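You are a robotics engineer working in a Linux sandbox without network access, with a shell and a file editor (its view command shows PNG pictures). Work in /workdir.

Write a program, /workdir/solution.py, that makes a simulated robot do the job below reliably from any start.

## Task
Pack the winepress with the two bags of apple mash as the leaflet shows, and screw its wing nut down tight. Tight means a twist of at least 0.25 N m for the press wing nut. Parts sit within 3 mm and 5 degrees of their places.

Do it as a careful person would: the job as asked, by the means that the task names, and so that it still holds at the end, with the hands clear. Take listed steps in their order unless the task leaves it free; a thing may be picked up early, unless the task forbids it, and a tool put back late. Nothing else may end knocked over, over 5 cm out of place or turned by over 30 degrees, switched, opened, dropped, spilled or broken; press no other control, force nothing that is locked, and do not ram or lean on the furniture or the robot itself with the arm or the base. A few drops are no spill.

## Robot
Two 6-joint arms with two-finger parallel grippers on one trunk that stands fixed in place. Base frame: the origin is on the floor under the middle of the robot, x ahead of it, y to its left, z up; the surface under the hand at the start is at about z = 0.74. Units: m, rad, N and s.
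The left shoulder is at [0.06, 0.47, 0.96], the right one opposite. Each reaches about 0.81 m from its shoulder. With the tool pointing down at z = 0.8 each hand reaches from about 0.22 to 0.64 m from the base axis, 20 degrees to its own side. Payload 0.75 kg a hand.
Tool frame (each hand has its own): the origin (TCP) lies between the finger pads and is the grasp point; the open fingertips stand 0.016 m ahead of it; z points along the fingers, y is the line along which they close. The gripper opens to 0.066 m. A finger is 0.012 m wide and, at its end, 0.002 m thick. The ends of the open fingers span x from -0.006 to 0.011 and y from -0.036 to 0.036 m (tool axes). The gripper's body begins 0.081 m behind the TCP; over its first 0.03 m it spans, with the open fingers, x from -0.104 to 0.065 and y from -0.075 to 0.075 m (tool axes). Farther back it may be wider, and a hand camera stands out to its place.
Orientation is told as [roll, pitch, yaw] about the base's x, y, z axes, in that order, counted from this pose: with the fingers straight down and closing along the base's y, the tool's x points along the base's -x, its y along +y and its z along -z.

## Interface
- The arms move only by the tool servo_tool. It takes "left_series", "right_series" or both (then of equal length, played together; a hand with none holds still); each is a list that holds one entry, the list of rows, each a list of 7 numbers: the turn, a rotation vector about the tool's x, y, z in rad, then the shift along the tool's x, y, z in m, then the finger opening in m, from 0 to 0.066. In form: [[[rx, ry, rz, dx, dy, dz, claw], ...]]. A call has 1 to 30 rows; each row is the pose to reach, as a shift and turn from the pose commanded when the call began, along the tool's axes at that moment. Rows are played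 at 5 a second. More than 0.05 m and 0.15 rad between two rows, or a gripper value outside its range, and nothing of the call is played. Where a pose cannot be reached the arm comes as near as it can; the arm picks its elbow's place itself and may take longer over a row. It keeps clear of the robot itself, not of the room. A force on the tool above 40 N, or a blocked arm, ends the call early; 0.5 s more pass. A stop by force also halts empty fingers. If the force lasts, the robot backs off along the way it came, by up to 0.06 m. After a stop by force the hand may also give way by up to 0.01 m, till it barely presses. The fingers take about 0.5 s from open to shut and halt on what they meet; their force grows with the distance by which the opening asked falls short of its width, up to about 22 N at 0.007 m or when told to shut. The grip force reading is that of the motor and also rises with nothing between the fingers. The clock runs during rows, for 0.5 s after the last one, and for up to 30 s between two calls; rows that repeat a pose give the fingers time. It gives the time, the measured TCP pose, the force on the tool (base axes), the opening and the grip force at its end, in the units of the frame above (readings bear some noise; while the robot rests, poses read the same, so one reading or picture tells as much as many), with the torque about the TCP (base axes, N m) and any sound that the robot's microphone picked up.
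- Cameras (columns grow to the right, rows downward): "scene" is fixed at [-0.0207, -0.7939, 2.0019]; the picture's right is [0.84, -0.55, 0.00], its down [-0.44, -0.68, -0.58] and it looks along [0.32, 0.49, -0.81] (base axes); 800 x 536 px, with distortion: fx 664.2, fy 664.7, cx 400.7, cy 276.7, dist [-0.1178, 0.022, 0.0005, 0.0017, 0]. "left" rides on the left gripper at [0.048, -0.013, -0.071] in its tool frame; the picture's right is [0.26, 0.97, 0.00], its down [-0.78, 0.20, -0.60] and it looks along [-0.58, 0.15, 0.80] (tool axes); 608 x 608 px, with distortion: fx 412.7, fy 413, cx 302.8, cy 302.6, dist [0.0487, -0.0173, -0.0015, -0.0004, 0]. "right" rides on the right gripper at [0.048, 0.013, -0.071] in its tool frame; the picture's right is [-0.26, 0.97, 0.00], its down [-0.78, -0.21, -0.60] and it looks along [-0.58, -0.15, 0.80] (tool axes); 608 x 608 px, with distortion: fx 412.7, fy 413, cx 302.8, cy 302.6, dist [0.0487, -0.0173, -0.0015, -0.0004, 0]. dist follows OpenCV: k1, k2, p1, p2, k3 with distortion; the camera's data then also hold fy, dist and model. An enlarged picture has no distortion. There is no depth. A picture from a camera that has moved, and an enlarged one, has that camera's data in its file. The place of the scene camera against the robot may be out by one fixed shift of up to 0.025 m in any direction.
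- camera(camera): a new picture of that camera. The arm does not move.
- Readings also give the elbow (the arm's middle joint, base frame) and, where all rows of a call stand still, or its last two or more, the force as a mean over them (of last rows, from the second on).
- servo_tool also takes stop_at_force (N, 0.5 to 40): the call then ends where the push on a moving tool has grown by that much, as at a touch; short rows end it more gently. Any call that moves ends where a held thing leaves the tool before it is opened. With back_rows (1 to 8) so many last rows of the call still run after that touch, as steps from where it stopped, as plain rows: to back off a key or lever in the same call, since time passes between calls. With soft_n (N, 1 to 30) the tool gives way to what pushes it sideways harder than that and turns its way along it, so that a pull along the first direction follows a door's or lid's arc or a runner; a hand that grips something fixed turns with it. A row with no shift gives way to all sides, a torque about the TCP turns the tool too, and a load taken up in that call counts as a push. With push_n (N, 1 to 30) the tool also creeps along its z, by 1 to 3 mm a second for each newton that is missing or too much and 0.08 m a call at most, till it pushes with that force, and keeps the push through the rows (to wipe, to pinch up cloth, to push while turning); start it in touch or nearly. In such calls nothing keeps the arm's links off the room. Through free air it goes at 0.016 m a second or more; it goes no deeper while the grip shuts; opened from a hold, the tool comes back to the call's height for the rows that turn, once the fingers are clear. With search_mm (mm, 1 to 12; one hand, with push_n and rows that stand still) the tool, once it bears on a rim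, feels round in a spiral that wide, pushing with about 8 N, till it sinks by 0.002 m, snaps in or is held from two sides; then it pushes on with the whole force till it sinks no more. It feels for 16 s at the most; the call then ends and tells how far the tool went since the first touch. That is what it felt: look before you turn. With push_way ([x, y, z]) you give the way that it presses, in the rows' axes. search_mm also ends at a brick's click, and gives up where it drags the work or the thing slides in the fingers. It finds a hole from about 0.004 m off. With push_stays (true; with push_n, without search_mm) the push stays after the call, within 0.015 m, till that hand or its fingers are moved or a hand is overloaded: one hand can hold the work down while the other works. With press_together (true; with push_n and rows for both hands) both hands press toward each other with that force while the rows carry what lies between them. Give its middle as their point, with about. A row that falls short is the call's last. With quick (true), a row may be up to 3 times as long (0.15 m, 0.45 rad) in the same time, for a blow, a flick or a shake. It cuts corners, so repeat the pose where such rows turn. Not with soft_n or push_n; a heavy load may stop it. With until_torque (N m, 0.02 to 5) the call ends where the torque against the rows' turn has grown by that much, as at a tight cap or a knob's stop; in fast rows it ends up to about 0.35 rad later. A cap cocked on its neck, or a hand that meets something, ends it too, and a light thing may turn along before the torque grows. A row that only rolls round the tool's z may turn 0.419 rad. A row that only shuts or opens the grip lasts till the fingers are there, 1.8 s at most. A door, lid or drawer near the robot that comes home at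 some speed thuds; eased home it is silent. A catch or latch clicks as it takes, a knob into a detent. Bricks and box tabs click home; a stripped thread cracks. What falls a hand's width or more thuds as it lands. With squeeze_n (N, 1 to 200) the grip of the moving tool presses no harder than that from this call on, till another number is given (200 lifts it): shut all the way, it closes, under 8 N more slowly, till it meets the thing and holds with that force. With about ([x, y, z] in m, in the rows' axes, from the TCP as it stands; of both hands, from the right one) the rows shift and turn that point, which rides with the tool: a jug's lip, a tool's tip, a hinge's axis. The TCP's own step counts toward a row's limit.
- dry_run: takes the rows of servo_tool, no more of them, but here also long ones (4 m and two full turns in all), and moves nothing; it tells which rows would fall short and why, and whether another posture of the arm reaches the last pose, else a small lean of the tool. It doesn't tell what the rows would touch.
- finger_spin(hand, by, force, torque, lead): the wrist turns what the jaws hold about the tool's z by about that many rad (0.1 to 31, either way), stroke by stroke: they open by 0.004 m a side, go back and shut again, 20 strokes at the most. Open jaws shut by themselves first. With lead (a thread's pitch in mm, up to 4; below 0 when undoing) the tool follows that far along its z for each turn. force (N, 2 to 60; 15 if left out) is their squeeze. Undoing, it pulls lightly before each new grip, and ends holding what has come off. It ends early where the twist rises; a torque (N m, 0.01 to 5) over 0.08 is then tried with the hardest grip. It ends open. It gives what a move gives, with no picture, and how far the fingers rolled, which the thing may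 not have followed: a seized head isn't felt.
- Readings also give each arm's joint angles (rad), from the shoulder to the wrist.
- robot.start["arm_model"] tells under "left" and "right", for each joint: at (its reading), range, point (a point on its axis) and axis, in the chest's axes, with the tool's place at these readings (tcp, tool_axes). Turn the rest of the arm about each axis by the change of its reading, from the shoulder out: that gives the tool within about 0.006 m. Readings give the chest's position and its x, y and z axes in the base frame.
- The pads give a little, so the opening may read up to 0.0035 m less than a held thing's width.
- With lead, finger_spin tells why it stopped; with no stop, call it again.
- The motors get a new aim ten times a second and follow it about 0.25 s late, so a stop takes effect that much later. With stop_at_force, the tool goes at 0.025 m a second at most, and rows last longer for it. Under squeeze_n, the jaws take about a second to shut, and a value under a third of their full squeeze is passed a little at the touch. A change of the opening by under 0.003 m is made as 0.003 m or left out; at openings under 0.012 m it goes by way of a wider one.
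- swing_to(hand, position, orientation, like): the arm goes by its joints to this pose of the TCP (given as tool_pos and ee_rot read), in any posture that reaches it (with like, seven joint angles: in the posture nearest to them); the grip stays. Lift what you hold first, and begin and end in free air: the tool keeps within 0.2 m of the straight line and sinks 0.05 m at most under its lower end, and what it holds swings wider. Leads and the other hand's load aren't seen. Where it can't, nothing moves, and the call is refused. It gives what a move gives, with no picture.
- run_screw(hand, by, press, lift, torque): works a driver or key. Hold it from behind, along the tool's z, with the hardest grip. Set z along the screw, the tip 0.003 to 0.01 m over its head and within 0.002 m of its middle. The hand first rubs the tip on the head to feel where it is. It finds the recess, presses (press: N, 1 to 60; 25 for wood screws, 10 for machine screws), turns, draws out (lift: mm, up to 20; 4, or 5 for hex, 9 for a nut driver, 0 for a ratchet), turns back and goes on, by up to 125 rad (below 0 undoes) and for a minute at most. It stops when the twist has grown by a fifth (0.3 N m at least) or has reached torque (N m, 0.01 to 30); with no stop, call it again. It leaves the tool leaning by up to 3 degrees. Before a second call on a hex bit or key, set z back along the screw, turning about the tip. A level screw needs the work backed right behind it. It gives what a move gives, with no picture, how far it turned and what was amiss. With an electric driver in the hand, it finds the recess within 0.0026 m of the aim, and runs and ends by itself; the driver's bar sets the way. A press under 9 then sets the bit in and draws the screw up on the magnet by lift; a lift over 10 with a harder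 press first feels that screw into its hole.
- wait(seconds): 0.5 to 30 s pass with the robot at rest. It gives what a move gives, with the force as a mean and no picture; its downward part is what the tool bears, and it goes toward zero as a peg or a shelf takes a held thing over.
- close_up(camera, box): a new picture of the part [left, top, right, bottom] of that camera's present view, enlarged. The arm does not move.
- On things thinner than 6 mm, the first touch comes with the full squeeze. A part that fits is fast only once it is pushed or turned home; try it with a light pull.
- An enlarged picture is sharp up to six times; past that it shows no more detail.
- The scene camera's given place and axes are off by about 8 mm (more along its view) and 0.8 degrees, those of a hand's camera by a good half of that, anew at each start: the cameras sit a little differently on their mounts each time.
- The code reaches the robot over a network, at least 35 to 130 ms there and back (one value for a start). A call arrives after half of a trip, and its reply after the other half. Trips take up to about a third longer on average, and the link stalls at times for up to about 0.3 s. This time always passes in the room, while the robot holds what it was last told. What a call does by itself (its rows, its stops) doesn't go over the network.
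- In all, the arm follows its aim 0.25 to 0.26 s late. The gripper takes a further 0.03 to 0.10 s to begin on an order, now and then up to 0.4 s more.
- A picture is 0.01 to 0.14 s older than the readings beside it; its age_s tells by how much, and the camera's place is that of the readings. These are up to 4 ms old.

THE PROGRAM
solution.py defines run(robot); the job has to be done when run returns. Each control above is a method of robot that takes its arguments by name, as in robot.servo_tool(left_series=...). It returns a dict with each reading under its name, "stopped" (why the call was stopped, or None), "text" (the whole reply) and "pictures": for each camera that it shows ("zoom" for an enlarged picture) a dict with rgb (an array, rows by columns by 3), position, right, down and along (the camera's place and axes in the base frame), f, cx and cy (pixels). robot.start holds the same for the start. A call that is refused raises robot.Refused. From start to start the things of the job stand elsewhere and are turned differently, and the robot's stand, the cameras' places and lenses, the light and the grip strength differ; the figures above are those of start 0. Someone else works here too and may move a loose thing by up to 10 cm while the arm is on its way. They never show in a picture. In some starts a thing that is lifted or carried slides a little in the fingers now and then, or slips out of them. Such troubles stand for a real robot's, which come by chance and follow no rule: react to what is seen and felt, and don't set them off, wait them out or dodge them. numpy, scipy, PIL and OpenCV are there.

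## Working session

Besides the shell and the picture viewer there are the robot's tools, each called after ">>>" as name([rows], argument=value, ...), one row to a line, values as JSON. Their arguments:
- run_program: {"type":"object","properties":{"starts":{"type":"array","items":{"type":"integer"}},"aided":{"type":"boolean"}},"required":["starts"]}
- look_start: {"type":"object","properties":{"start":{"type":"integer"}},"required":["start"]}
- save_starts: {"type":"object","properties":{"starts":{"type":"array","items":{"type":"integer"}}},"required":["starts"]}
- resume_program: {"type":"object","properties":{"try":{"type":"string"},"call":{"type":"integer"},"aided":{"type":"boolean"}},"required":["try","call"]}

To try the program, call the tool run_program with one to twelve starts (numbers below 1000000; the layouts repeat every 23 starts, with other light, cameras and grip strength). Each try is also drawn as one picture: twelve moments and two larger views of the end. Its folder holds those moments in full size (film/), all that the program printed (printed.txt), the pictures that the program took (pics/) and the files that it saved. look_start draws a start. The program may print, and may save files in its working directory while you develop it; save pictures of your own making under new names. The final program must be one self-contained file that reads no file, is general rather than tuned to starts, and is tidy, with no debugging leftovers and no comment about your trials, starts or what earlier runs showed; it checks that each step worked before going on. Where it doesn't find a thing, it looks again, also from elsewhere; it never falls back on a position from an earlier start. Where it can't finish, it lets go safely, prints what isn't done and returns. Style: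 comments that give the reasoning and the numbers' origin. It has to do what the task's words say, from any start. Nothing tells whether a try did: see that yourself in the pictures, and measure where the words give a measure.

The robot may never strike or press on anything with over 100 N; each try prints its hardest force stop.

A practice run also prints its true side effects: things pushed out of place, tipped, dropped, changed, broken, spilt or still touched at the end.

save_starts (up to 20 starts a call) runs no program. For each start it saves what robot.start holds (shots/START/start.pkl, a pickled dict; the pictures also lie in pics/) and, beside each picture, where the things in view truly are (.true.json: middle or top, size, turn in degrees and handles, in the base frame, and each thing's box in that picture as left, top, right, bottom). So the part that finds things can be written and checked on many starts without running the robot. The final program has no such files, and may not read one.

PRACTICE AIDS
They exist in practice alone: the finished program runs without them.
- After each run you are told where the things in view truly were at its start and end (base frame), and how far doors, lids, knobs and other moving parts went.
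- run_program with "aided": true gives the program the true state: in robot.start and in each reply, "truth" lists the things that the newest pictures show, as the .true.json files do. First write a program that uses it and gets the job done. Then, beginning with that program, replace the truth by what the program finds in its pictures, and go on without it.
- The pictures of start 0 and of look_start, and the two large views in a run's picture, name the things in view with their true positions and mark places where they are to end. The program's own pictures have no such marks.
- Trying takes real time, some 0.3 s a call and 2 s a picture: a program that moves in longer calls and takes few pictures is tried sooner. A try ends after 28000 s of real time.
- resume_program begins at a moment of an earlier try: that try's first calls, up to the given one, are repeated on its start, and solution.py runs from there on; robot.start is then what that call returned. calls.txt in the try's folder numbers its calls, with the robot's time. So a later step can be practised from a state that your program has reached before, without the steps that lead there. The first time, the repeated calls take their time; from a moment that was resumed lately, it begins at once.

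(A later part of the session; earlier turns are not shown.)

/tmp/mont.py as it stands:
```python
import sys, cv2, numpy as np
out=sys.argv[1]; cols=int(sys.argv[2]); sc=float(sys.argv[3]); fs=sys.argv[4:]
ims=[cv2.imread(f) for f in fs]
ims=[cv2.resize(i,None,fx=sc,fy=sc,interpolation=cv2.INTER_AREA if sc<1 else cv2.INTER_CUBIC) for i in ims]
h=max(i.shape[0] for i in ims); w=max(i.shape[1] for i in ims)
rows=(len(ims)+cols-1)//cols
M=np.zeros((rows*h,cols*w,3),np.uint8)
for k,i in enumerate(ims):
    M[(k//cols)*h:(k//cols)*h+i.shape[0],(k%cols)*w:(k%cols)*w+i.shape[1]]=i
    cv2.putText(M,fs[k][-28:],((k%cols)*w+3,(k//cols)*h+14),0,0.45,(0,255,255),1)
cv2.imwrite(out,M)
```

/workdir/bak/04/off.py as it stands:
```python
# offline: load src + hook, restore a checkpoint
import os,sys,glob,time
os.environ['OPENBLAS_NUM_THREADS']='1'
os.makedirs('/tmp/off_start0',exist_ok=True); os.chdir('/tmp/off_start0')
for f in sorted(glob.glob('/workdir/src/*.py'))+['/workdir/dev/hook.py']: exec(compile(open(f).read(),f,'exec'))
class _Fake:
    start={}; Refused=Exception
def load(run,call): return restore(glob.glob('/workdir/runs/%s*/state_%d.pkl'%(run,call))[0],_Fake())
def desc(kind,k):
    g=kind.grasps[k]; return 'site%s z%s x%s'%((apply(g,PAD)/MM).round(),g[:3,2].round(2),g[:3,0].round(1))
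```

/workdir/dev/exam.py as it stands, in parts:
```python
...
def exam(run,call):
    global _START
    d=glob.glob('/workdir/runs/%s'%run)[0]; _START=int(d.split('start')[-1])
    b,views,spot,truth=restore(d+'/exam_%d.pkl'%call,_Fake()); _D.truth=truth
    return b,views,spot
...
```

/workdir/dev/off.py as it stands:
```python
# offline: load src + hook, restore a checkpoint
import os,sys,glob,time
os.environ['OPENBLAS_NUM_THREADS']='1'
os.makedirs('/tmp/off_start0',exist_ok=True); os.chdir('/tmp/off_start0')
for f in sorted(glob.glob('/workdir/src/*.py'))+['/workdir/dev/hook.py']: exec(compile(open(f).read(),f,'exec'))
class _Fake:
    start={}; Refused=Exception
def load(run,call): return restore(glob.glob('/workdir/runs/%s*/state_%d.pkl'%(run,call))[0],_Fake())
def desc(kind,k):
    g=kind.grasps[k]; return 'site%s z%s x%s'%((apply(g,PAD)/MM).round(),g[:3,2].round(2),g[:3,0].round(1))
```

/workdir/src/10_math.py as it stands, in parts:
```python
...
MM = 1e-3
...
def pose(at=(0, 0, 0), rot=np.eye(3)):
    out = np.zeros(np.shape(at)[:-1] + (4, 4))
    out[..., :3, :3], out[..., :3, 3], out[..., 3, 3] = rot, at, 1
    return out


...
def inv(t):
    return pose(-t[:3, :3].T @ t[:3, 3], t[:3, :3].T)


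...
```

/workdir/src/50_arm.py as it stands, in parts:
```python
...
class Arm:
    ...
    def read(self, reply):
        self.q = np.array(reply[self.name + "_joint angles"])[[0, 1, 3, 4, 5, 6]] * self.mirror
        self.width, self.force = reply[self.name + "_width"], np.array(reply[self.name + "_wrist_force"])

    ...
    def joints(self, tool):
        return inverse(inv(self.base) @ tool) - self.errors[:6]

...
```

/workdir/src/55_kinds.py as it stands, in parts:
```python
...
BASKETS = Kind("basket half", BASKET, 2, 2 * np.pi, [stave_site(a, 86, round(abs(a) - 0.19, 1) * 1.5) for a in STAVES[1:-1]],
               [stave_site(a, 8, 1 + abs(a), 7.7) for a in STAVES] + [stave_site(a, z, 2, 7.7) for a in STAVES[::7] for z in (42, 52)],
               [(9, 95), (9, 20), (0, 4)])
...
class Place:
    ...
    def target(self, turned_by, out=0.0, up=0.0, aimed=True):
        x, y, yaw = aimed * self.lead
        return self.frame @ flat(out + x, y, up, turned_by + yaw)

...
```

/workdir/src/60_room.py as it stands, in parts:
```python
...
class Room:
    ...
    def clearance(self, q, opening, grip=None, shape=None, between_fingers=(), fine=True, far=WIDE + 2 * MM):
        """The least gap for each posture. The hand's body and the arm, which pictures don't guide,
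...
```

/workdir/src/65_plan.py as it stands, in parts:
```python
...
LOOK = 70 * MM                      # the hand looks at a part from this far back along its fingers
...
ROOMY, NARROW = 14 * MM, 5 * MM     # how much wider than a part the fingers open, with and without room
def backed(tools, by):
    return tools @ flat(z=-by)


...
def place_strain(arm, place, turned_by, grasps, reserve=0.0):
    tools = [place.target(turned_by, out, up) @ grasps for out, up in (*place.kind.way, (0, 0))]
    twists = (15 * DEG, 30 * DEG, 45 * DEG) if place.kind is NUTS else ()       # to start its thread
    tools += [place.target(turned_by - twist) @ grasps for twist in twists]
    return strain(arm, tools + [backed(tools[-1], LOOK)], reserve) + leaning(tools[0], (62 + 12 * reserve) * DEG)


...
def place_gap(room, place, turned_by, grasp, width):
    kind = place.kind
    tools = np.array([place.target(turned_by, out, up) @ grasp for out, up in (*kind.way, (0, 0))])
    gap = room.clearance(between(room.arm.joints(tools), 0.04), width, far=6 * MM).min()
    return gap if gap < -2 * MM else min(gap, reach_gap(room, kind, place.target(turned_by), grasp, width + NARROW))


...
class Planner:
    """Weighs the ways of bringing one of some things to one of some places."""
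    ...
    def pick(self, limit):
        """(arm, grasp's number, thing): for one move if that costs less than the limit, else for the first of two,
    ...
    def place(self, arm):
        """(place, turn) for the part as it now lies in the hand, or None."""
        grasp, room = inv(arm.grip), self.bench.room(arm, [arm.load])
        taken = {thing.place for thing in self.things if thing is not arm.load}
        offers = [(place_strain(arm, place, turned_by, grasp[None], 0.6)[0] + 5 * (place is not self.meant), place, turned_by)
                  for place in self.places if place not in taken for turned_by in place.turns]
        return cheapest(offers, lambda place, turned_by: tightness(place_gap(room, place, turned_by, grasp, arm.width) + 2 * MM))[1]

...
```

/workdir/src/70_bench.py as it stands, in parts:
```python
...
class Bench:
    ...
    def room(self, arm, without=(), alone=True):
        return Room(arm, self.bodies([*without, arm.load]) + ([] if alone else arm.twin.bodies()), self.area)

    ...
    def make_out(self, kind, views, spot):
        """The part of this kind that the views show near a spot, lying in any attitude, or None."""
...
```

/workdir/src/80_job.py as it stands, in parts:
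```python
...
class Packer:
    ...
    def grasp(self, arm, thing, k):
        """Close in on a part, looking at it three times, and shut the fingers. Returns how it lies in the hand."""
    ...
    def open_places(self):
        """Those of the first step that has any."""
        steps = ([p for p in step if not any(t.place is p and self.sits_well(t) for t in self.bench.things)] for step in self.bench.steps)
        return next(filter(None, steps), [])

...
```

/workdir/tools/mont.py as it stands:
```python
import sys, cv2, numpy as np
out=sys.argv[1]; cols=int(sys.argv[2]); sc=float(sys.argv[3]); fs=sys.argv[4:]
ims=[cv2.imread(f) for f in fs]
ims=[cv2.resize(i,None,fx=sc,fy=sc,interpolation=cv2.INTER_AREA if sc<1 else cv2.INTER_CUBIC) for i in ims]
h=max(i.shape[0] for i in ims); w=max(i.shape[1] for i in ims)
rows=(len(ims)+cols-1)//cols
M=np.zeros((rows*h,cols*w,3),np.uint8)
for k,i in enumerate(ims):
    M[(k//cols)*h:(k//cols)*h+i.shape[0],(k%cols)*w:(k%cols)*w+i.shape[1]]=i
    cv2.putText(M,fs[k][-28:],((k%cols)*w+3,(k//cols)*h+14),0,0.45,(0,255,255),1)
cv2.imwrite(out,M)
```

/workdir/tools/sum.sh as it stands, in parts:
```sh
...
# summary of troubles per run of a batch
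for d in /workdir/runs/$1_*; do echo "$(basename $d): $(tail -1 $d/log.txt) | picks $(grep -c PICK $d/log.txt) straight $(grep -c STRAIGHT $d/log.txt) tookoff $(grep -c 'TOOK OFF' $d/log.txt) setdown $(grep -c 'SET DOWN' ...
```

```bash
cd /workdir && cat > /tmp/d242.py <<'E'
exec(open('/workdir/dev/off.py').read())
P=load('043_start242',422); b=P.bench
views,_=pickle.load(open('/workdir/runs/043_start242/views.pkl','rb'))
places=P.open_places(); things=[t for t in b.things if t.kind is BASKETS and t.place in (None,*places)]
pl=Planner(b,things,places); o=pl.pick(np.inf); arm=o[0]; place=pl.meant
for v in views:
    if v['call'] in (413,435,457):
        arm.load=things[0]; arm.grip=v['grip']; arm.width=v['width']; grasp=inv(arm.grip); room=b.room(arm,[arm.load])
        print('strain',place_strain(arm,place,0,grasp[None],0.6),'gap',place_gap(room,place,0,grasp,arm.width)/MM, 'no between',
          room.clearance(arm.joints(np.array([backed(place.target(0)@grasp,by) for by in (0,.012,.03,.05,LOOK)])),arm.width+NARROW,far=6*MM)/MM, pl.place(arm))
E
python3 /tmp/d242.py; grep -E "PUT f[0-9]+ (bag|basket)|TOOK|STRAIGHT|TROUBLE|PICK|CHECKED|SET DOWN|SHOVE|HANDED|PUT f[0-9]+ (board|block|pin)" runs/043_start254/log.txt | cut -c1-130 | sed -e 's/TRUE ? real.*//' -e 's/true ?//' -e 's/PUT f[0-9]* //' -e 's/stopped in row.*hand)://; s/; the commanded.*//' | awk -F'[][ ]' '$2>=420' | head -150
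```

```text
strain [0.4] gap -6.0 no between [4.81 6.   6.   6.   6.  ] None
strain [0.41] gap -6.0 no between [5.26 6.   6.   6.   6.  ] None
strain [0.41] gap -6.0 no between [4.24 6.   6.   6.   6.  ] None
[424 677] PICK basket half left [0.27 0.17 0.77] site [16. 59. 42.] lean 45 
[445 719] SET DOWN True
[446 719] PICK basket half right [0.36 0.13 0.79] site [ 61. -12.  86.] lean 28 
[596 894] basket half True 1487 0.53 <1.7 -0.3 0.0 | 0.1 -0.0 -0.3> 
[597 894] PICK basket half right [ 0.48 -0.04  0.84] site [ 61. -12.  86.] lean 28 
[645 951] basket half True 1406 0.52 <0.8 -0.0 0.0 | 0.1 0.0 0.3> 
[645 951] SET STRAIGHT
[656 976] bag True 151 0.82 <-0.9 -0.6 -0.0 | -0.0 0.0 0.0> 
[656 976] bag True 135 0.93 <-0.3 -0.3 0.0 | 0.0 -0.0 2.0> 
[656 976] basket half True 1430 0.79 <0.1 0.2 0.0 | -0.0 -0.0 0.5> 
[656 976] basket half True 850 0.59 <0.4 0.1 -0.0 | 0.0 -0.0 0.2> 
[656 976] CHECKED
[657 976] PICK pin right [ 0.31 -0.14  0.77] site [ 0.  0. 13.] lean 10 
[708 1036] pin True 154 0.71 <0.3 0.3 -0.0 | -0.0 0.0 -3.9> 
[709 1036] PICK pin right [ 0.44 -0.12  0.88] site [ 0.  0. 13.] lean 10 
[731 1071] pin True 134 0.88 <-0.9 0.1 0.1 | -0.0 -0.0 -0.2> 
[731 1071] SET STRAIGHT
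[732 1071] PICK pin right [ 0.33 -0.19  0.77] site [ 0.  0. 13.] lean 36 
[781 1143] pin True 200 0.82 <-2.7 -1.7 -0.0 | 0.0 -0.0 3.5> 
[782 1143] PICK pin left [0.45 0.03 0.88] site [ 0.  0. 13.] lean 28 
[830 1204] pin True 139 0.87 <-1.4 -0.1 -0.0 | -0.0 -0.0 -2.0> 
[830 1204] SET STRAIGHT
[839 1224] bag True 129 0.86 <-0.9 -0.5 0.0 | 0.0 0.0 0.2> 
[839 1224] bag True 146 0.90 <-0.0 -0.9 0.0 | 0.0 -0.0 2.2> 
[839 1224] basket half True 1153 0.77 <0.6 -1.1 0.0 | 0.0 0.0 0.3> 
[839 1224] pin True 116 0.82 <-1.4 -2.6 -0.0 | 0.0 -0.0 7.4> 
[839 1224] pin True 127 0.87 <-0.7 -1.0 -0.0 | -0.0 -0.0 -0.8> 
[839 1224] basket half True 889 0.58 <0.4 0.1 0.1 | 0.0 -0.1 0.2> 
[839 1224] CHECKED
[840 1224] PICK pin right [ 0.44 -0.12  0.88] site [ 0.  0. 13.] lean 10 
[887 1282] pin True 172 0.89 <-1.5 -0.4 -0.0 | 0.0 -0.0 1.9> 
[887 1282] SET STRAIGHT
[900 1323] bag True 133 0.83 <-0.5 -1.2 0.0 | -0.0 0.0 -1.7> 
[900 1323] bag True 149 0.93 <-0.1 -0.3 0.0 | -0.0 0.0 2.2> 
[900 1323] basket half True 1072 0.79 <-0.2 -0.3 0.0 | -0.0 -0.0 -0.5> 
[900 1323] pin True 143 0.82 <-1.1 -1.1 -0.0 | 0.0 -0.0 4.5> 
[900 1323] pin True 116 0.89 <-2.6 0.6 -0.0 | -0.0 -0.0 -3.7> 
[900 1323] basket half True 911 0.57 <0.4 0.2 0.0 | 0.0 -0.0 0.3> 
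[900 1323] CHECKED
[901 1323] PICK pin right [ 0.44 -0.12  0.88] site [ 0.  0. 13.] lean 10 
[939 1374] pin False 154 0.89 <1.5 0.7 -0.5 | 1.1 -5.4 1.2> 
[939 1374] SET STRAIGHT
[949 1408] bag True 153 0.78 <-0.6 -0.4 0.0 | -0.0 -0.0 -0.3> 
[949 1408] bag True 141 0.89 <-0.1 -0.2 0.0 | 0.0 -0.0 2.7> 
[949 1408] basket half True 1034 0.79 <0.3 -0.3 0.0 | -0.0 -0.0 -1.6> 
[949 1408] pin True 80 0.81 <0.4 0.2 -0.0 | -0.0 -0.0 1.4> 
[949 1408] pin True 131 0.84 <-3.4 1.9 -0.0 | -0.0 -0.0 -8.3> 
[949 1408] basket half True 1057 0.55 <0.4 0.0 0.0 | -0.0 -0.1 0.2> 
[949 1408] CHECKED
[950 1408] PICK basket half right [ 0.41 -0.04  0.84] site [ 61. -12.  86.] lean 28 
[1000 1468] basket half True 1641 0.84 <-0.9 -0.2 0.1 | 0.0 0.0 0.0> 
[1000 1468] SET STRAIGHT
[1010 1486] bag True 125 0.78 <-0.6 -0.2 0.0 | -0.0 -0.0 0.2> 
[1010 1486] bag True 145 0.91 <-0.3 -0.3 0.0 | 0.0 -0.0 2.5> 
[1010 1486] basket half True 1296 0.81 <-0.8 -0.2 0.1 | 0.0 -0.0 0.0> 
[1010 1486] pin True 125 0.78 <-2.0 -3.6 -0.0 | 0.0 -0.0 12.7> 
[1010 1486] pin True 80 0.81 <-2.5 0.9 -0.0 | -0.0 -0.0 -6.6> 
[1010 1486] basket half True 775 0.58 <0.4 0.0 0.0 | -0.0 -0.0 0.1> 
[1010 1486] CHECKED
[1011 1486] PICK pin right [ 0.45 -0.12  0.88] site [ 0.  0. 13.] lean 10 
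[1068 1554] pin True 168 0.86 <-1.0 0.1 -0.1 | -0.0 -0.0 2.3> 
[1069 1554] PICK pin left [0.45 0.03 0.88] site [ 0.  0. 13.] lean 28 
[1111 1610] pin True 158 0.88 <-0.1 -0.1 -0.0 | -0.0 -0.0 -1.5> 
[1111 1610] SET STRAIGHT
[1124 1655] bag True 124 0.81 <-0.9 -0.8 0.0 | 0.0 0.0 -0.2> 
[1124 1655] bag True 170 0.92 <0.0 -0.6 0.0 | 0.0 -0.0 2.0> 
[1124 1655] basket half True 1169 0.78 <0.2 0.1 0.0 | -0.0 -0.0 1.6> 
[1124 1655] pin False 111 0.87 <-2.9 -1.9 -0.8 | -0.7 -4.1 7.0> 
[1124 1655] pin True 128 0.92 <0.2 -0.6 -0.0 | -0.0 -0.0 -0.4> 
[1124 1655] basket half True 859 0.61 <0.2 0.9 0.0 | 0.0 -0.0 -0.4> 
[1124 1655] CHECKED
[1125 1655] PICK pin right [ 0.45 -0.12  0.88] site [ 0.  0. 13.] lean 6 
[1189 1733] pin False 154 0.95 <-0.9 0.5 -0.5 | -0.3 -3.3 -0.7> 
[1190 1733] PICK pin right [ 0.44 -0.12  0.88] site [ 0.  0. 13.] lean 7 
[1250 1796] pin True 168 0.85 <-2.3 -0.7 -0.1 | -0.0 -0.0 4.1> 
[1259 1818] bag True 133 0.80 <-0.2 -0.2 0.0 | -0.0 -0.0 0.1> 
[1259 1818] bag True 138 0.91 <-0.0 -0.3 0.0 | -0.0 -0.0 2.1> 
[1259 1818] basket half True 1092 0.80 <0.8 0.1 0.0 | -0.0 -0.0 0.9> 
[1259 1818] pin True 119 0.77 <-2.4 -1.1 -0.0 | -0.0 -0.0 4.4> 
[1259 1818] pin True 124 0.81 <0.2 0.8 -0.0 | -0.0 -0.0 -4.2> 
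[1259 1818] basket half True 896 0.56 <0.2 0.7 0.0 | -0.0 -0.0 -0.4> 
[1259 1818] CHECKED
[1260 1818] PICK pin left [0.44 0.03 0.88] site [ 0.  0. 13.] lean 28 
[1285 1858] pin True 174 0.87 <-0.2 0.3 -0.0 | -0.0 -0.0 -0.8> 
[1285 1858] SET STRAIGHT
[1298 1899] bag True 123 0.89 <-1.0 -0.2 0.0 | -0.0 0.0 -0.2> 
[1298 1899] bag True 155 0.90 <0.2 -0.5 0.0 | 0.0 -0.0 2.0> 
[1298 1899] basket half True 1229 0.82 <0.1 0.1 0.1 | 0.0 -0.0 1.4> 
[1298 1899] pin True 137 0.83 <-3.4 -2.0 -0.0 | 0.0 -0.0 8.0> 
[1298 1899] pin True 124 0.85 <0.1 -0.1 -0.0 | -0.0 -0.0 -0.5> 
[1298 1899] basket half True 764 0.62 <0.1 0.8 0.0 | 0.0 -0.0 -0.4> 
[1298 1899] CHECKED
[1299 1899] PICK pin right [ 0.45 -0.12  0.88] site [ 0.  0. 13.] lean 10 
[1334 1951] pin False 156 0.94 <0.4 0.0 -0.7 | 0.1 -4.7 1.7> 
[1334 1951] SET STRAIGHT
[1335 1951] PICK pin right [ 0.44 -0.12  0.88] site [ 0.  0. 13.] lean 5 
[1399 2020] pin True 161 0.89 <-1.9 -0.2 -0.1 | -0.0 -0.0 0.3> 
[1411 2058] bag True 127 0.77 <-0.7 0.2 0.0 | -0.0 -0.0 1.0> 
[1411 2058] bag True 146 0.92 <-0.2 -0.3 0.0 | 0.0 -0.0 2.6> 
[1411 2058] basket half True 1178 0.77 <0.5 0.5 0.0 | -0.0 -0.0 0.4> 
[1411 2058] pin True 121 0.85 <-1.8 -0.4 -0.0 | -0.0 -0.0 -0.1> 
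[1411 2058] pin True 111 0.82 <-1.0 1.1 -0.0 | -0.0 -0.0 -4.9> 
[1411 2058] basket half True 774 0.62 <0.1 0.7 0.0 | -0.0 -0.0 -0.4> 
[1411 2058] CHECKED
[1412 2058] PICK pin left [0.44 0.03 0.88] site [ 0.  0. 13.] lean 28 
[1444 2108] pin True 177 0.85 <0.2 0.1 -0.0 | -0.0 -0.0 -1.1> 
[1444 2108] SET STRAIGHT
[1456 2139] bag True 136 0.89 <-0.6 -0.8 0.0 | -0.0 -0.0 -0.1> 
[1456 2139] bag True 146 0.89 <-0.0 -0.6 0.0 | 0.0 -0.0 2.2> 
[1456 2139] basket half True 1137 0.80 <0.9 0.1 0.0 | 0.0 -0.1 1.5> 
[1456 2139] pin True 146 0.82 <-2.5 -1.8 -0.0 | 0.0 -0.0 3.5> 
[1456 2139] pin True 114 0.81 <0.9 -0.5 -0.0 | -0.0 -0.0 -0.5> 
[1456 2139] basket half True 997 0.59 <0.1 0.8 0.0 | 0.0 -0.0 -0.5> 
[1456 2139] CHECKED
[1457 2139] PICK board left [0.33 0.27 0.76] site [ 28. -12.  24.] lean 28 
[1529 2224] board True 567 0.95 <0.1 0.1 0.2 | -0.1 -0.1 -0.2> 
[1540 2258] board True 482 0.88 <0.4 -0.1 0.1 | -0.0 -0.0 -0.4> 
[1540 2258] bag True 132 0.83 <-0.3 -0.9 0.0 | 0.0 -0.0 2.2> 
[1540 2258] basket half True 959 0.79 <0.8 0.1 0.0 | -0.0 -0.0 1.4> 
[1540 2258] pin True 141 0.83 <-2.6 -2.1 -0.0 | 0.0 -0.0 5.3> 
[1540 2258] pin True 92 0.90 <0.3 -0.5 -0.0 | -0.0 -0.0 -0.3> 
[1540 2258] basket half True 912 0.59 <0.1 0.8 0.0 | 0.0 -0.0 -0.5> 
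[1540 2258] CHECKED
[1541 2258] PICK pin right [ 0.45 -0.12  0.88] site [ 0.  0. 13.] lean 10 
[1567 2298] pin True 160 0.87 <-1.5 -0.9 -0.0 | 0.0 -0.0 -0.6> 
[1567 2298] SET STRAIGHT
[1576 2319] board True 499 0.82 <0.4 -0.2 0.1 | -0.0 -0.0 -0.4> 
[1576 2319] bag True 181 0.90 <-0.2 -0.3 -0.0 | 0.0 -0.0 2.0> 
[1576 2319] basket half True 890 0.81 <1.1 -1.5 0.1 | -0.0 -0.0 -0.0> 
[1576 2319] pin True 151 0.83 <-0.9 -1.0 -0.1 | -0.0 -0.0 -1.0> 
[1576 2319] pin True 139 0.81 <-0.6 -0.5 -0.0 | -0.0 -0.0 -6.2> 
[1576 2319] basket half True 901 0.57 <0.1 0.6 -0.0 | -0.0 -0.0 -0.6> 
[1576 2319] CHECKED
[1577 2319] PICK pin left [0.44 0.03 0.88] site [ 0.  0. 13.] lean 28 
[1619 2373] pin True 168 0.88 <-0.3 -0.8 -0.0 | -0.0 -0.0 -1.6> 
[1619 2373] SET STRAIGHT
[1630 2397] board True 503 0.87 <0.4 -0.2 0.1 | -0.0 -0.0 -0.3> 
[1630 2397] basket half True 1094 0.83 <0.6 -0.7 0.0 | 0.0 -0.0 0.8> 
[1630 2397] pin True 145 0.82 <-2.1 -1.5 -0.0 | 0.0 -0.0 1.7> 
[1630 2397] pin True 114 0.82 <0.3 -0.9 -0.0 | 0.0 -0.0 -0.2> 
[1630 2397] basket half True 955 0.56 <0.1 0.7 -0.0 | 0.0 -0.0 -0.5> 
[1630 2397] CHECKED
[1631 2397] PICK board left [0.46 0.32 0.76] site [28. 12. 24.] lean 44 
[1648 2430] TROUBLE f982 the left arm was stopped:  the held thing left the tool
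[1669 2469] PICK board left [0.56 0.11 0.76] site [28. 12. 24.] lean 44 
[1745 2562] board True 695 0.90 <-0.2 -0.3 0.2 | 0.0 -0.1 0.2> 
[1758 2599] board True 532 0.91 <0.3 -0.1 0.1 | -0.0 -0.0 -0.3> 
[1758 2599] basket half True 1303 0.81 <0.6 -0.6 0.0 | -0.0 -0.0 1.0> 
[1758 2599] pin True 113 0.84 <-2.4 -1.4 -0.0 | -0.0 -0.0 1.4> 
[1758 2599] pin True 106 0.82 <-0.1 -1.0 -0.0 | -0.0 -0.0 -0.9> 
```

```bash
cd /workdir && awk -F'[][ ]' '$2>=398 && $2<=500' runs/043_start254/log.txt | cut -c1-180 | sed -e 's/TRUE ? real.*//' -e 's/true ?//' -e 's/err ?//' | head -40; ls runs/043_start254/ | grep -E "^e0(2[0-9])|exam_4"
```

```text
[398 628] SOUND heard: thud
[398 628] STOPPED servo_tool stopped in row 24 (right hand): the held thing left the tool; the commanded pose is now the measured one
[398 628] TROUBLE f202 the right arm was stopped: stopped in row 24 (right hand): the held thing left the tool; the commanded pose is now the measured one
[401 631] LOSE basket half [ 0.32 -0.02  0.96]
[413 649] EXAMINE [ 0.44 -0.04  0.87] 3
[413 649] PUT f214 bag True 151 0.91 <-1.0 -0.4 -0.0 | -0.0 0.0 0.4> 
[413 649] PUT f216 bag True 183 0.98 <1.0 1.1 0.0 | -0.0 0.0 0.8> 
[413 649] PUT f218 basket half True 1341 0.81 <0.2 0.3 0.0 | -0.0 -0.0 0.5> 
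[413 649] CHECKED
[423 677] EXAMINE [0.27 0.16 0.77] 3
[423 677] MADE OUT f236 basket half [0.27 0.17 0.77] up [-0.98 -0.19 -0.01] 
[423 677] survey done; missing [] cpu 91
[423 677] checkpoint 423
[424 677] PICK basket half left [0.27 0.17 0.77] site [16. 59. 42.] lean 45 
[426 686]   locate f237 basket half 624 0.76 
[430 690]   locate f238 basket half 1291 0.76 
[432 692]   locate f239 basket half 1953 0.76 
[435 695]   load f245 True 0.74 slid <-0.1 0.0 0.5 | -0.1 0.2 -0.3>   w 8.7 F [ 0.3 -2.2 -2.6]
[439 711]   load f251 True 0.64 slid <-0.3 -0.3 0.5 | 0.2 -0.0 -0.8>   w 8.7 F [ 2.1 -1.6 -4.2]
[445 719]   locate f252 basket half 624 0.71 
[445 719] SET DOWN True
[445 719] checkpoint 445
[446 719] PICK basket half right [0.36 0.13 0.79] site [ 61. -12.  86.] lean 28 
[450 732]   locate f253 basket half 428 0.71 
[453 735]   locate f254 basket half 894 0.70 
[455 737]   locate f255 basket half 1423 0.72 
[459 741]   load f256 True 0.80 slid <0.8 0.3 0.2 | -0.0 0.6 0.0>   w 8.7 F [ 0.8  1.1 -2.8]
[467 785]   watch True [-33. 210.  64.]
[469 785]   load f263 True 0.59 slid <1.6 1.7 -0.4 | 1.5 -0.5 0.1>  f257 699 0.80 fix [-0.9  0.9 -0.5] 0.15 w 8.7 F [-1.  -0.1 -0.9]
[473 789]   load f265 True 0.57 slid <1.6 1.8 -0.5 | 1.7 -0.4 0.2>  f264 689 0.81 fix [-1.   1.1 -0.2] 0.11 w 8.7 F [ 1.   1.5 -1.8]
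[473 789]  guided <-1.0 0.3 -0.4 | -0.0 0.2 0.3> 
[480 796]   load f267 True 0.56 slid <1.8 1.8 -0.3 | 2.0 -0.6 0.2>  f266 612 0.78 fix [-0.4  0.7  0.5] 0.04 w 8.7 F [-3.5 -2.  -0.4]
[487 802]   load f269 True 0.57 slid <1.8 1.9 -0.3 | 2.0 -0.5 0.1>  f268 619 0.79 fix [0.  0.7 0.4] 0.05 w 8.7 F [-1.8 -2.2 -2.1]
[487 802]  guided <0.3 -0.2 -0.6 | 0.1 0.2 -0.3> 
[492 806]   load f276 False 0.57 slid <1.8 1.9 -0.3 | 2.0 -0.5 0.1>  f270 636 0.74 fix [-0.6  0.2  0.3] 0.18 w 8.7 F [5.6 2.2 9.5]
[495 808]   load f283 False 0.57 slid <1.8 1.9 -0.3 | 2.0 -0.5 0.1>  f277 636 0.72 fix [-0.3  0.2  0.8] 0.15 w 8.7 F [ 3.2  1.6 12.9]
[498 811]   load f290 True 0.51 slid <0.8 -0.2 0.5 | -1.0 1.4 0.1>  f284 620 0.74 fix [-0.5  0.7  0.8] 0.11 w 8.7 F [ 4.7  4.4 13.5]
[498 811]  CAUGHT <1.2 -0.3 4.7 | -2.4 1.7 -0.7> 
e0211.jpg
e0219.jpg
exam_413.pkl
exam_423.pkl
```

```bash
cd /workdir && python3 tools/mont.py /tmp/m.png 1 0.62 runs/043_start254/f0236.jpg runs/043_start254/f0263.jpg; python3 -c "
import cv2; print(cv2.imread('/tmp/m.png').shape, cv2.imread('/workdir/runs/043_start254/f0236.jpg').shape, cv2.imread('/workdir/runs/043_start254/e0219.jpg').shape)"; cat dev/exam_all.py
```

```text
(754, 754, 3) (608, 608, 3) (608, 1824, 3)
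# rerun make_out on every saved examination that had something missing
exec(open('/workdir/dev/exam.py').read()); note=lambda *a:None
def one(f):
    run,call=f.split('/')[-2],int(f.split('_')[-1][:-4]); b,views,spot=exam(run,call); out=[]
    for kind in KINDS:
        for _ in range(b.missing(kind)):
            T=[t for t in _D.truth if KIND.get(t['name']) is kind.shape and all(norm(apply(_to_world(),t['centre'])-o.middle)>.02 for o in b.things if o.kind is kind)]
            near=['%.0f t%s z%.0f'%(norm(apply(_to_world(),t['centre'])-spot)/MM,t.get('tilt'),(t['foot_top_z'][0]-TABLE)/MM) for t in T]
            t0=time.time(); t=b.make_out(kind,views,spot)
            out.append('%s[true dist %s] -> %s %.0fs'%(kind.name[:4],near,t and '%s up%s'%(_tru(kind,t.middle),t.pose[2,:3]),time.time()-t0))
            if not t: break
            b.things.append(t)
    return out and '%s %d '%(run[-9:],call)+'; '.join(out)
if __name__=='__main__':
    import multiprocessing as mp
    fs=sorted(sum((glob.glob('/workdir/runs/%s*/exam_*.pkl'%a) for a in sys.argv[1:]),[]),key=lambda f:(f.split('exam_')[0],int(f.split('_')[-1][:-4])))
    with mp.Pool(2) as pool:
        for r in pool.imap(one,fs[:int(os.environ.get('N',999))]):
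            if r: print(r,flush=True)
```

View /workdir/runs/043_start254/f0239.jpg

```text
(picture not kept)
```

```bash
cd /workdir && cat dev/exam.py; cat > /tmp/d254.py <<'E'
exec(open('/workdir/dev/exam.py').read()); note=lambda *a:None
b,views,spot=exam('043_start254',423)
_s=support
def support(every,*bs):
    r=_s(every,*bs); t=bs[0]; print('  ',t.middle,t.pose[2,:3],'z',t.pose[:3,2],r[0],'%.2f'%r[1], '%.0f'%(r[0]*(r[1]-.4))); return r
t=b.make_out(BASKETS,views,spot); print(t.pose)
E
python3 /tmp/d254.py; python3 -c "
import cv2; im=cv2.imread('/workdir/runs/043_start254/e0219.jpg'); cv2.imwrite('/tmp/m.png',cv2.resize(im,None,fx=.7,fy=.7))"
```

```text
exec(open('/workdir/dev/off.py').read())
def exam(run,call):
    global _START
    d=glob.glob('/workdir/runs/%s'%run)[0]; _START=int(d.split('start')[-1])
    b,views,spot,truth=restore(d+'/exam_%d.pkl'%call,_Fake()); _D.truth=truth
    return b,views,spot
fit=_fit
def fit(*a,**k): _D.every=_fit(*a,**k); return _D.every
def diag(b,kind,views,spot,pic=None):
    shape=kind.shape; hid=as_hiders(b.bodies()); ev=[Evidence(v,hid,b.area) for v in views]
    cov=lambda at:np.array([e.cover(shape,apply(at,shape.cloud(shape.radius/9))[None].astype(np.float32))[0] for e in ev])/shape.radius**2
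    T=[(_to_world()@true_pose(t)[1],t) for t in _D.truth if KIND.get(t['name']) is shape]
    def tr(at):
        th=Thing(kind,at); th.expect(at,spread_of(6,6,8,8),pose(th.middle)); loosen(views,th.middle); e=fit(views,[th]+hid,(9,4,2)); r='%d %.2f'%support(e,th)+' %s'%cov(th.pose)+' '+_tru(kind,th.middle)
        for v in views: v.camera.expect(v.camera.guess)
        return r
    for P,t in T: print('true',t['centre'],t.get('tilt'),cov(P),tr(P))
    for at in tumbled(shape,ev,spot,b.chance): print(' cand',apply(at,shape.middle),at[2,:3],cov(at),'->',tr(at))
    if pic: cv2.imwrite(pic,tile([v.rgb[...,::-1].clip(0,255).astype(np.uint8) for v in views]+[cv2.resize(np.dstack([np.clip(255*(1-e.stray(shape)[0]),0,255),255*e.stray(shape)[1],0*e.open]).astype(np.uint8),(608,608)) for e in ev],3))
   [0.27 0.17 0.77] [-0.98  0.19  0.01] z [0.73 0.68 0.01] 1663 0.82 691
   [0.27 0.17 0.78] [-0.94 -0.35  0.01] z [-0.74 -0.68  0.01] 1544 0.47 110
   [0.27 0.19 0.77] [-0.86  0.5  -0.1 ] z [ 0.82  0.57 -0.1 ] 1501 0.29 -171
   [0.27 0.18 0.77] [-0.97 -0.12  0.2 ] z [-0.83 -0.53  0.2 ] 1575 0.34 -101
   [0.27 0.17 0.77] [-0.98 -0.2  -0.  ] z [-0.73 -0.68 -0.  ] 1616 0.69 463
   [0.27 0.17 0.77] [1.   0.01 0.  ] z [-0.73 -0.68  0.  ] 1582 0.16 -373
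   [0.27 0.17 0.76] [ 1.   -0.01  0.03] z [0.72 0.7  0.03] 1565 0.16 -378
   [0.27 0.16 0.77] [-0.99 -0.09  0.04] z [0.72 0.69 0.04] 1759 0.52 219
   [0.27 0.18 0.77] [-1.    0.03 -0.04] z [ 0.75  0.66 -0.04] 1602 0.52 199
   [0.27 0.16 0.77] [-0.99 -0.12  0.03] z [0.72 0.7  0.03] 1789 0.53 229
   [0.27 0.17 0.77] [-0.98  0.22  0.02] z [0.72 0.69 0.02] 1651 0.71 519
   [0.27 0.17 0.77] [-0.98  0.19  0.01] z [0.73 0.68 0.01] 1664 0.82 691
   [0.26 0.18 0.77] [-0.86  0.51  0.02] z [0.72 0.69 0.02] 1478 0.58 269
   [0.27 0.18 0.77] [-0.98  0.19  0.03] z [0.72 0.69 0.03] 1651 0.63 376
   [0.27 0.17 0.77] [-0.98  0.19  0.01] z [0.73 0.68 0.01] 1663 0.82 692
   [0.27 0.17 0.77] [-0.98  0.18  0.  ] z [0.72 0.69 0.  ] 1644 0.50 159
   [0.27 0.17 0.77] [-0.95  0.3  -0.02] z [ 0.75  0.67 -0.02] 1578 0.54 220
[[-0.13 -0.67  0.73  0.24]
 [ 0.15  0.71  0.68  0.14]
 [-0.98  0.19  0.01  0.81]
 [ 0.    0.    0.    1.  ]]
```

View /tmp/m.png

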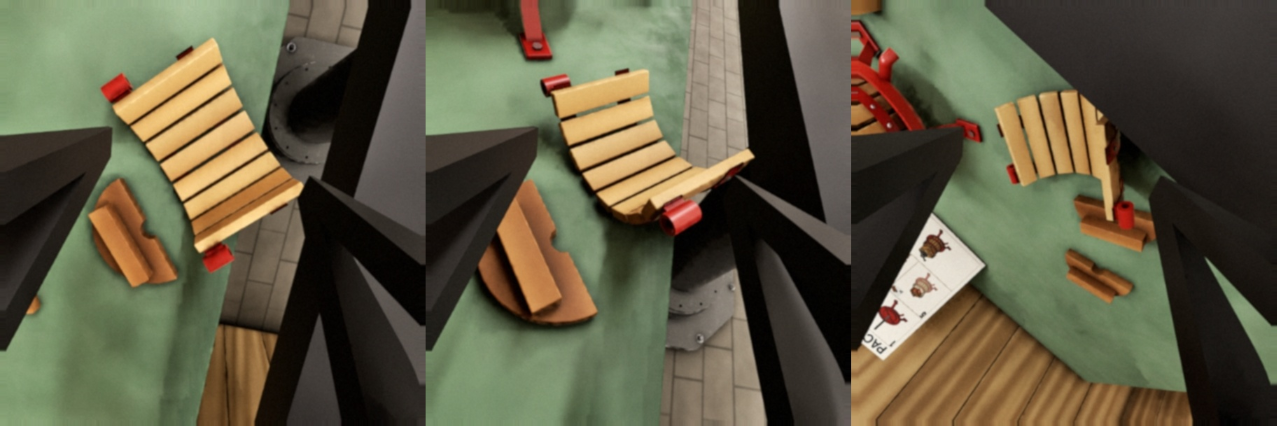

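```bash
cd /workdir && grep -B12 -A6 "can't reach" runs/043_start253/log.txt | cut -c1-170 | sed -e 's/TRUE ? real.*//' -e 's/true ?//' -e 's/err ?//'
```

```text
[745 1112]   locate f335 board 582 0.94 
[748 1116]   load f336 True 0.84 slid <0.7 0.2 0.1 | 0.0 -0.1 -0.1>   w 17.0 F [ 1.6 -2.7 -4.2]
[754 1142]   watch True [ -78. -103.  111.]
[756 1142]   load f338 True 0.95 slid <0.6 -0.1 -0.0 | 0.0 0.2 0.0>  f337 636 0.86 fix [ 0.6  0.2 -1. ] 0.12 w 17.0 F [-2.3  2.3 -1. ]
[759 1144]   load f340 True 0.96 slid <0.6 -0.1 0.0 | 0.0 0.1 0.1>  f339 599 0.89 fix [ 0.6  0.3 -1. ] 0.13 w 17.0 F [ 0.3  0.3 -0.3]
[759 1144]  guided <1.5 0.1 -0.0 | 0.1 0.1 -0.1> 
[766 1150]   load f342 True 0.93 slid <0.7 -0.2 0.0 | -0.1 0.1 0.1>  f341 760 0.89 fix [ 0.3  0.  -0.2] 0.23 w 17.0 F [0.3 0.2 3.5]
[773 1156]   load f344 True 0.93 slid <0.7 -0.1 0.0 | -0.1 -0.0 -0.0>  f343 764 0.89 fix [ 0.5  0.1 -0. ] 0.23 w 17.0 F [-0.1  0.4  0.7]
[776 1157]   load f346 True 0.92 slid <0.6 0.0 -0.1 | -0.1 0.2 0.1>  f345 774 0.87 fix [ 0.2  0.2 -0.9] 0.08 w 17.0 F [ 6.  -5.  -1.1]
[776 1157]  guided <-0.0 -0.5 -1.4 | -0.3 0.2 0.2> 
[783 1164]   load f353 True 0.93 slid <0.7 0.8 3.6 | 8.3 -0.1 0.1>  f347 814 0.88 fix [ 0.3 -0.  -1. ] 0.24 w 17.0 F [-4.9  5.8  3.7]
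[783 1164]  CAUGHT <-0.5 1.1 4.0 | 8.7 -0.5 0.4> 
[783 1164] TROUBLE f353 the left arm can't reach there
[789 1176]   load f354 True 0.88 slid <0.6 0.7 3.4 | 7.6 -0.4 0.4>   w 17.0 F [ 4.8 -3.7 -1. ]
[793 1194]   load f355 True 0.97 slid <0.6 0.7 2.2 | 5.5 -0.4 0.2>   w 17.0 F [-0.4 -0.2  0.5]
[800 1203]   locate f356 board 175 0.99 
[800 1203] SET DOWN True
[808 1212] survey done; missing [] cpu 135
[808 1212] checkpoint 808
--
[939 1380]   locate f407 board 391 0.94 
[942 1383]   locate f408 board 610 0.94 
[945 1386]   load f409 True 0.94 slid <-0.6 0.1 -0.3 | 0.4 0.1 0.1>  f403 679 0.89 fix [-0.1 -0.2 -0.4] 0.06 w 17.0 F [ 3.8 -2.  -3.4]
[948 1401]   watch True [  -6. -135.  118.]
[950 1401]   load f411 True 0.88 slid <-0.5 -0.1 -0.1 | 0.1 0.4 0.1>  f410 596 0.84 fix [-0.4  0.8 -1.2] 0.51 w 17.0 F [-2.5  2.8 -0.4]
[953 1402]   load f413 True 0.88 slid <-0.5 -0.0 -0.0 | -0.0 0.5 0.1>  f412 598 0.84 fix [-0.6  0.9 -0.8] 0.55 w 17.0 F [-3.7  4.2 -1.3]
[953 1402]  guided <1.3 -0.0 -0.3 | -0.0 0.0 -0.2> 
[960 1409]   load f415 True 0.93 slid <-0.6 -0.2 0.1 | 0.3 0.6 -0.0>  f414 552 0.85 fix [-0.3 -0.1 -0.3] 0.09 w 17.0 F [-5.5  3.8 -0.3]
[964 1411]   load f417 True 0.90 slid <-0.5 -0.1 -0.1 | 0.3 0.5 0.1>  f416 528 0.83 fix [-0.  -0.1 -1.3] 0.18 w 17.0 F [ 4.4 -4.1 -1.2]
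[964 1411]  guided <-0.1 -0.1 -1.6 | -0.1 -0.3 0.1> 
[971 1418]   load f419 True 0.89 slid <-0.5 0.4 1.2 | 4.7 0.1 0.1>  f418 536 0.87 fix [-0.6  0.3 -1.4] 0.10 w 17.0 F [-5.8  9.1  4.5]
[971 1418]  CAUGHT <-1.6 1.9 5.5 | 5.2 0.0 0.0> 
[971 1418] TROUBLE f419 the left arm can't reach there
[977 1428]   load f420 True 0.90 slid <-0.5 0.9 1.3 | 6.2 -0.2 0.6>   w 17.0 F [-4.7  3.3 -1.8]
[981 1441]   load f421 True 0.91 slid <-0.5 0.9 1.1 | 6.5 -0.3 0.5>   w 17.0 F [-1.9  1.6 -0.1]
[987 1449]   locate f422 board 181 0.94 
[987 1449] SET DOWN True
[996 1460] survey done; missing [] cpu 163
[996 1460] checkpoint 996
```

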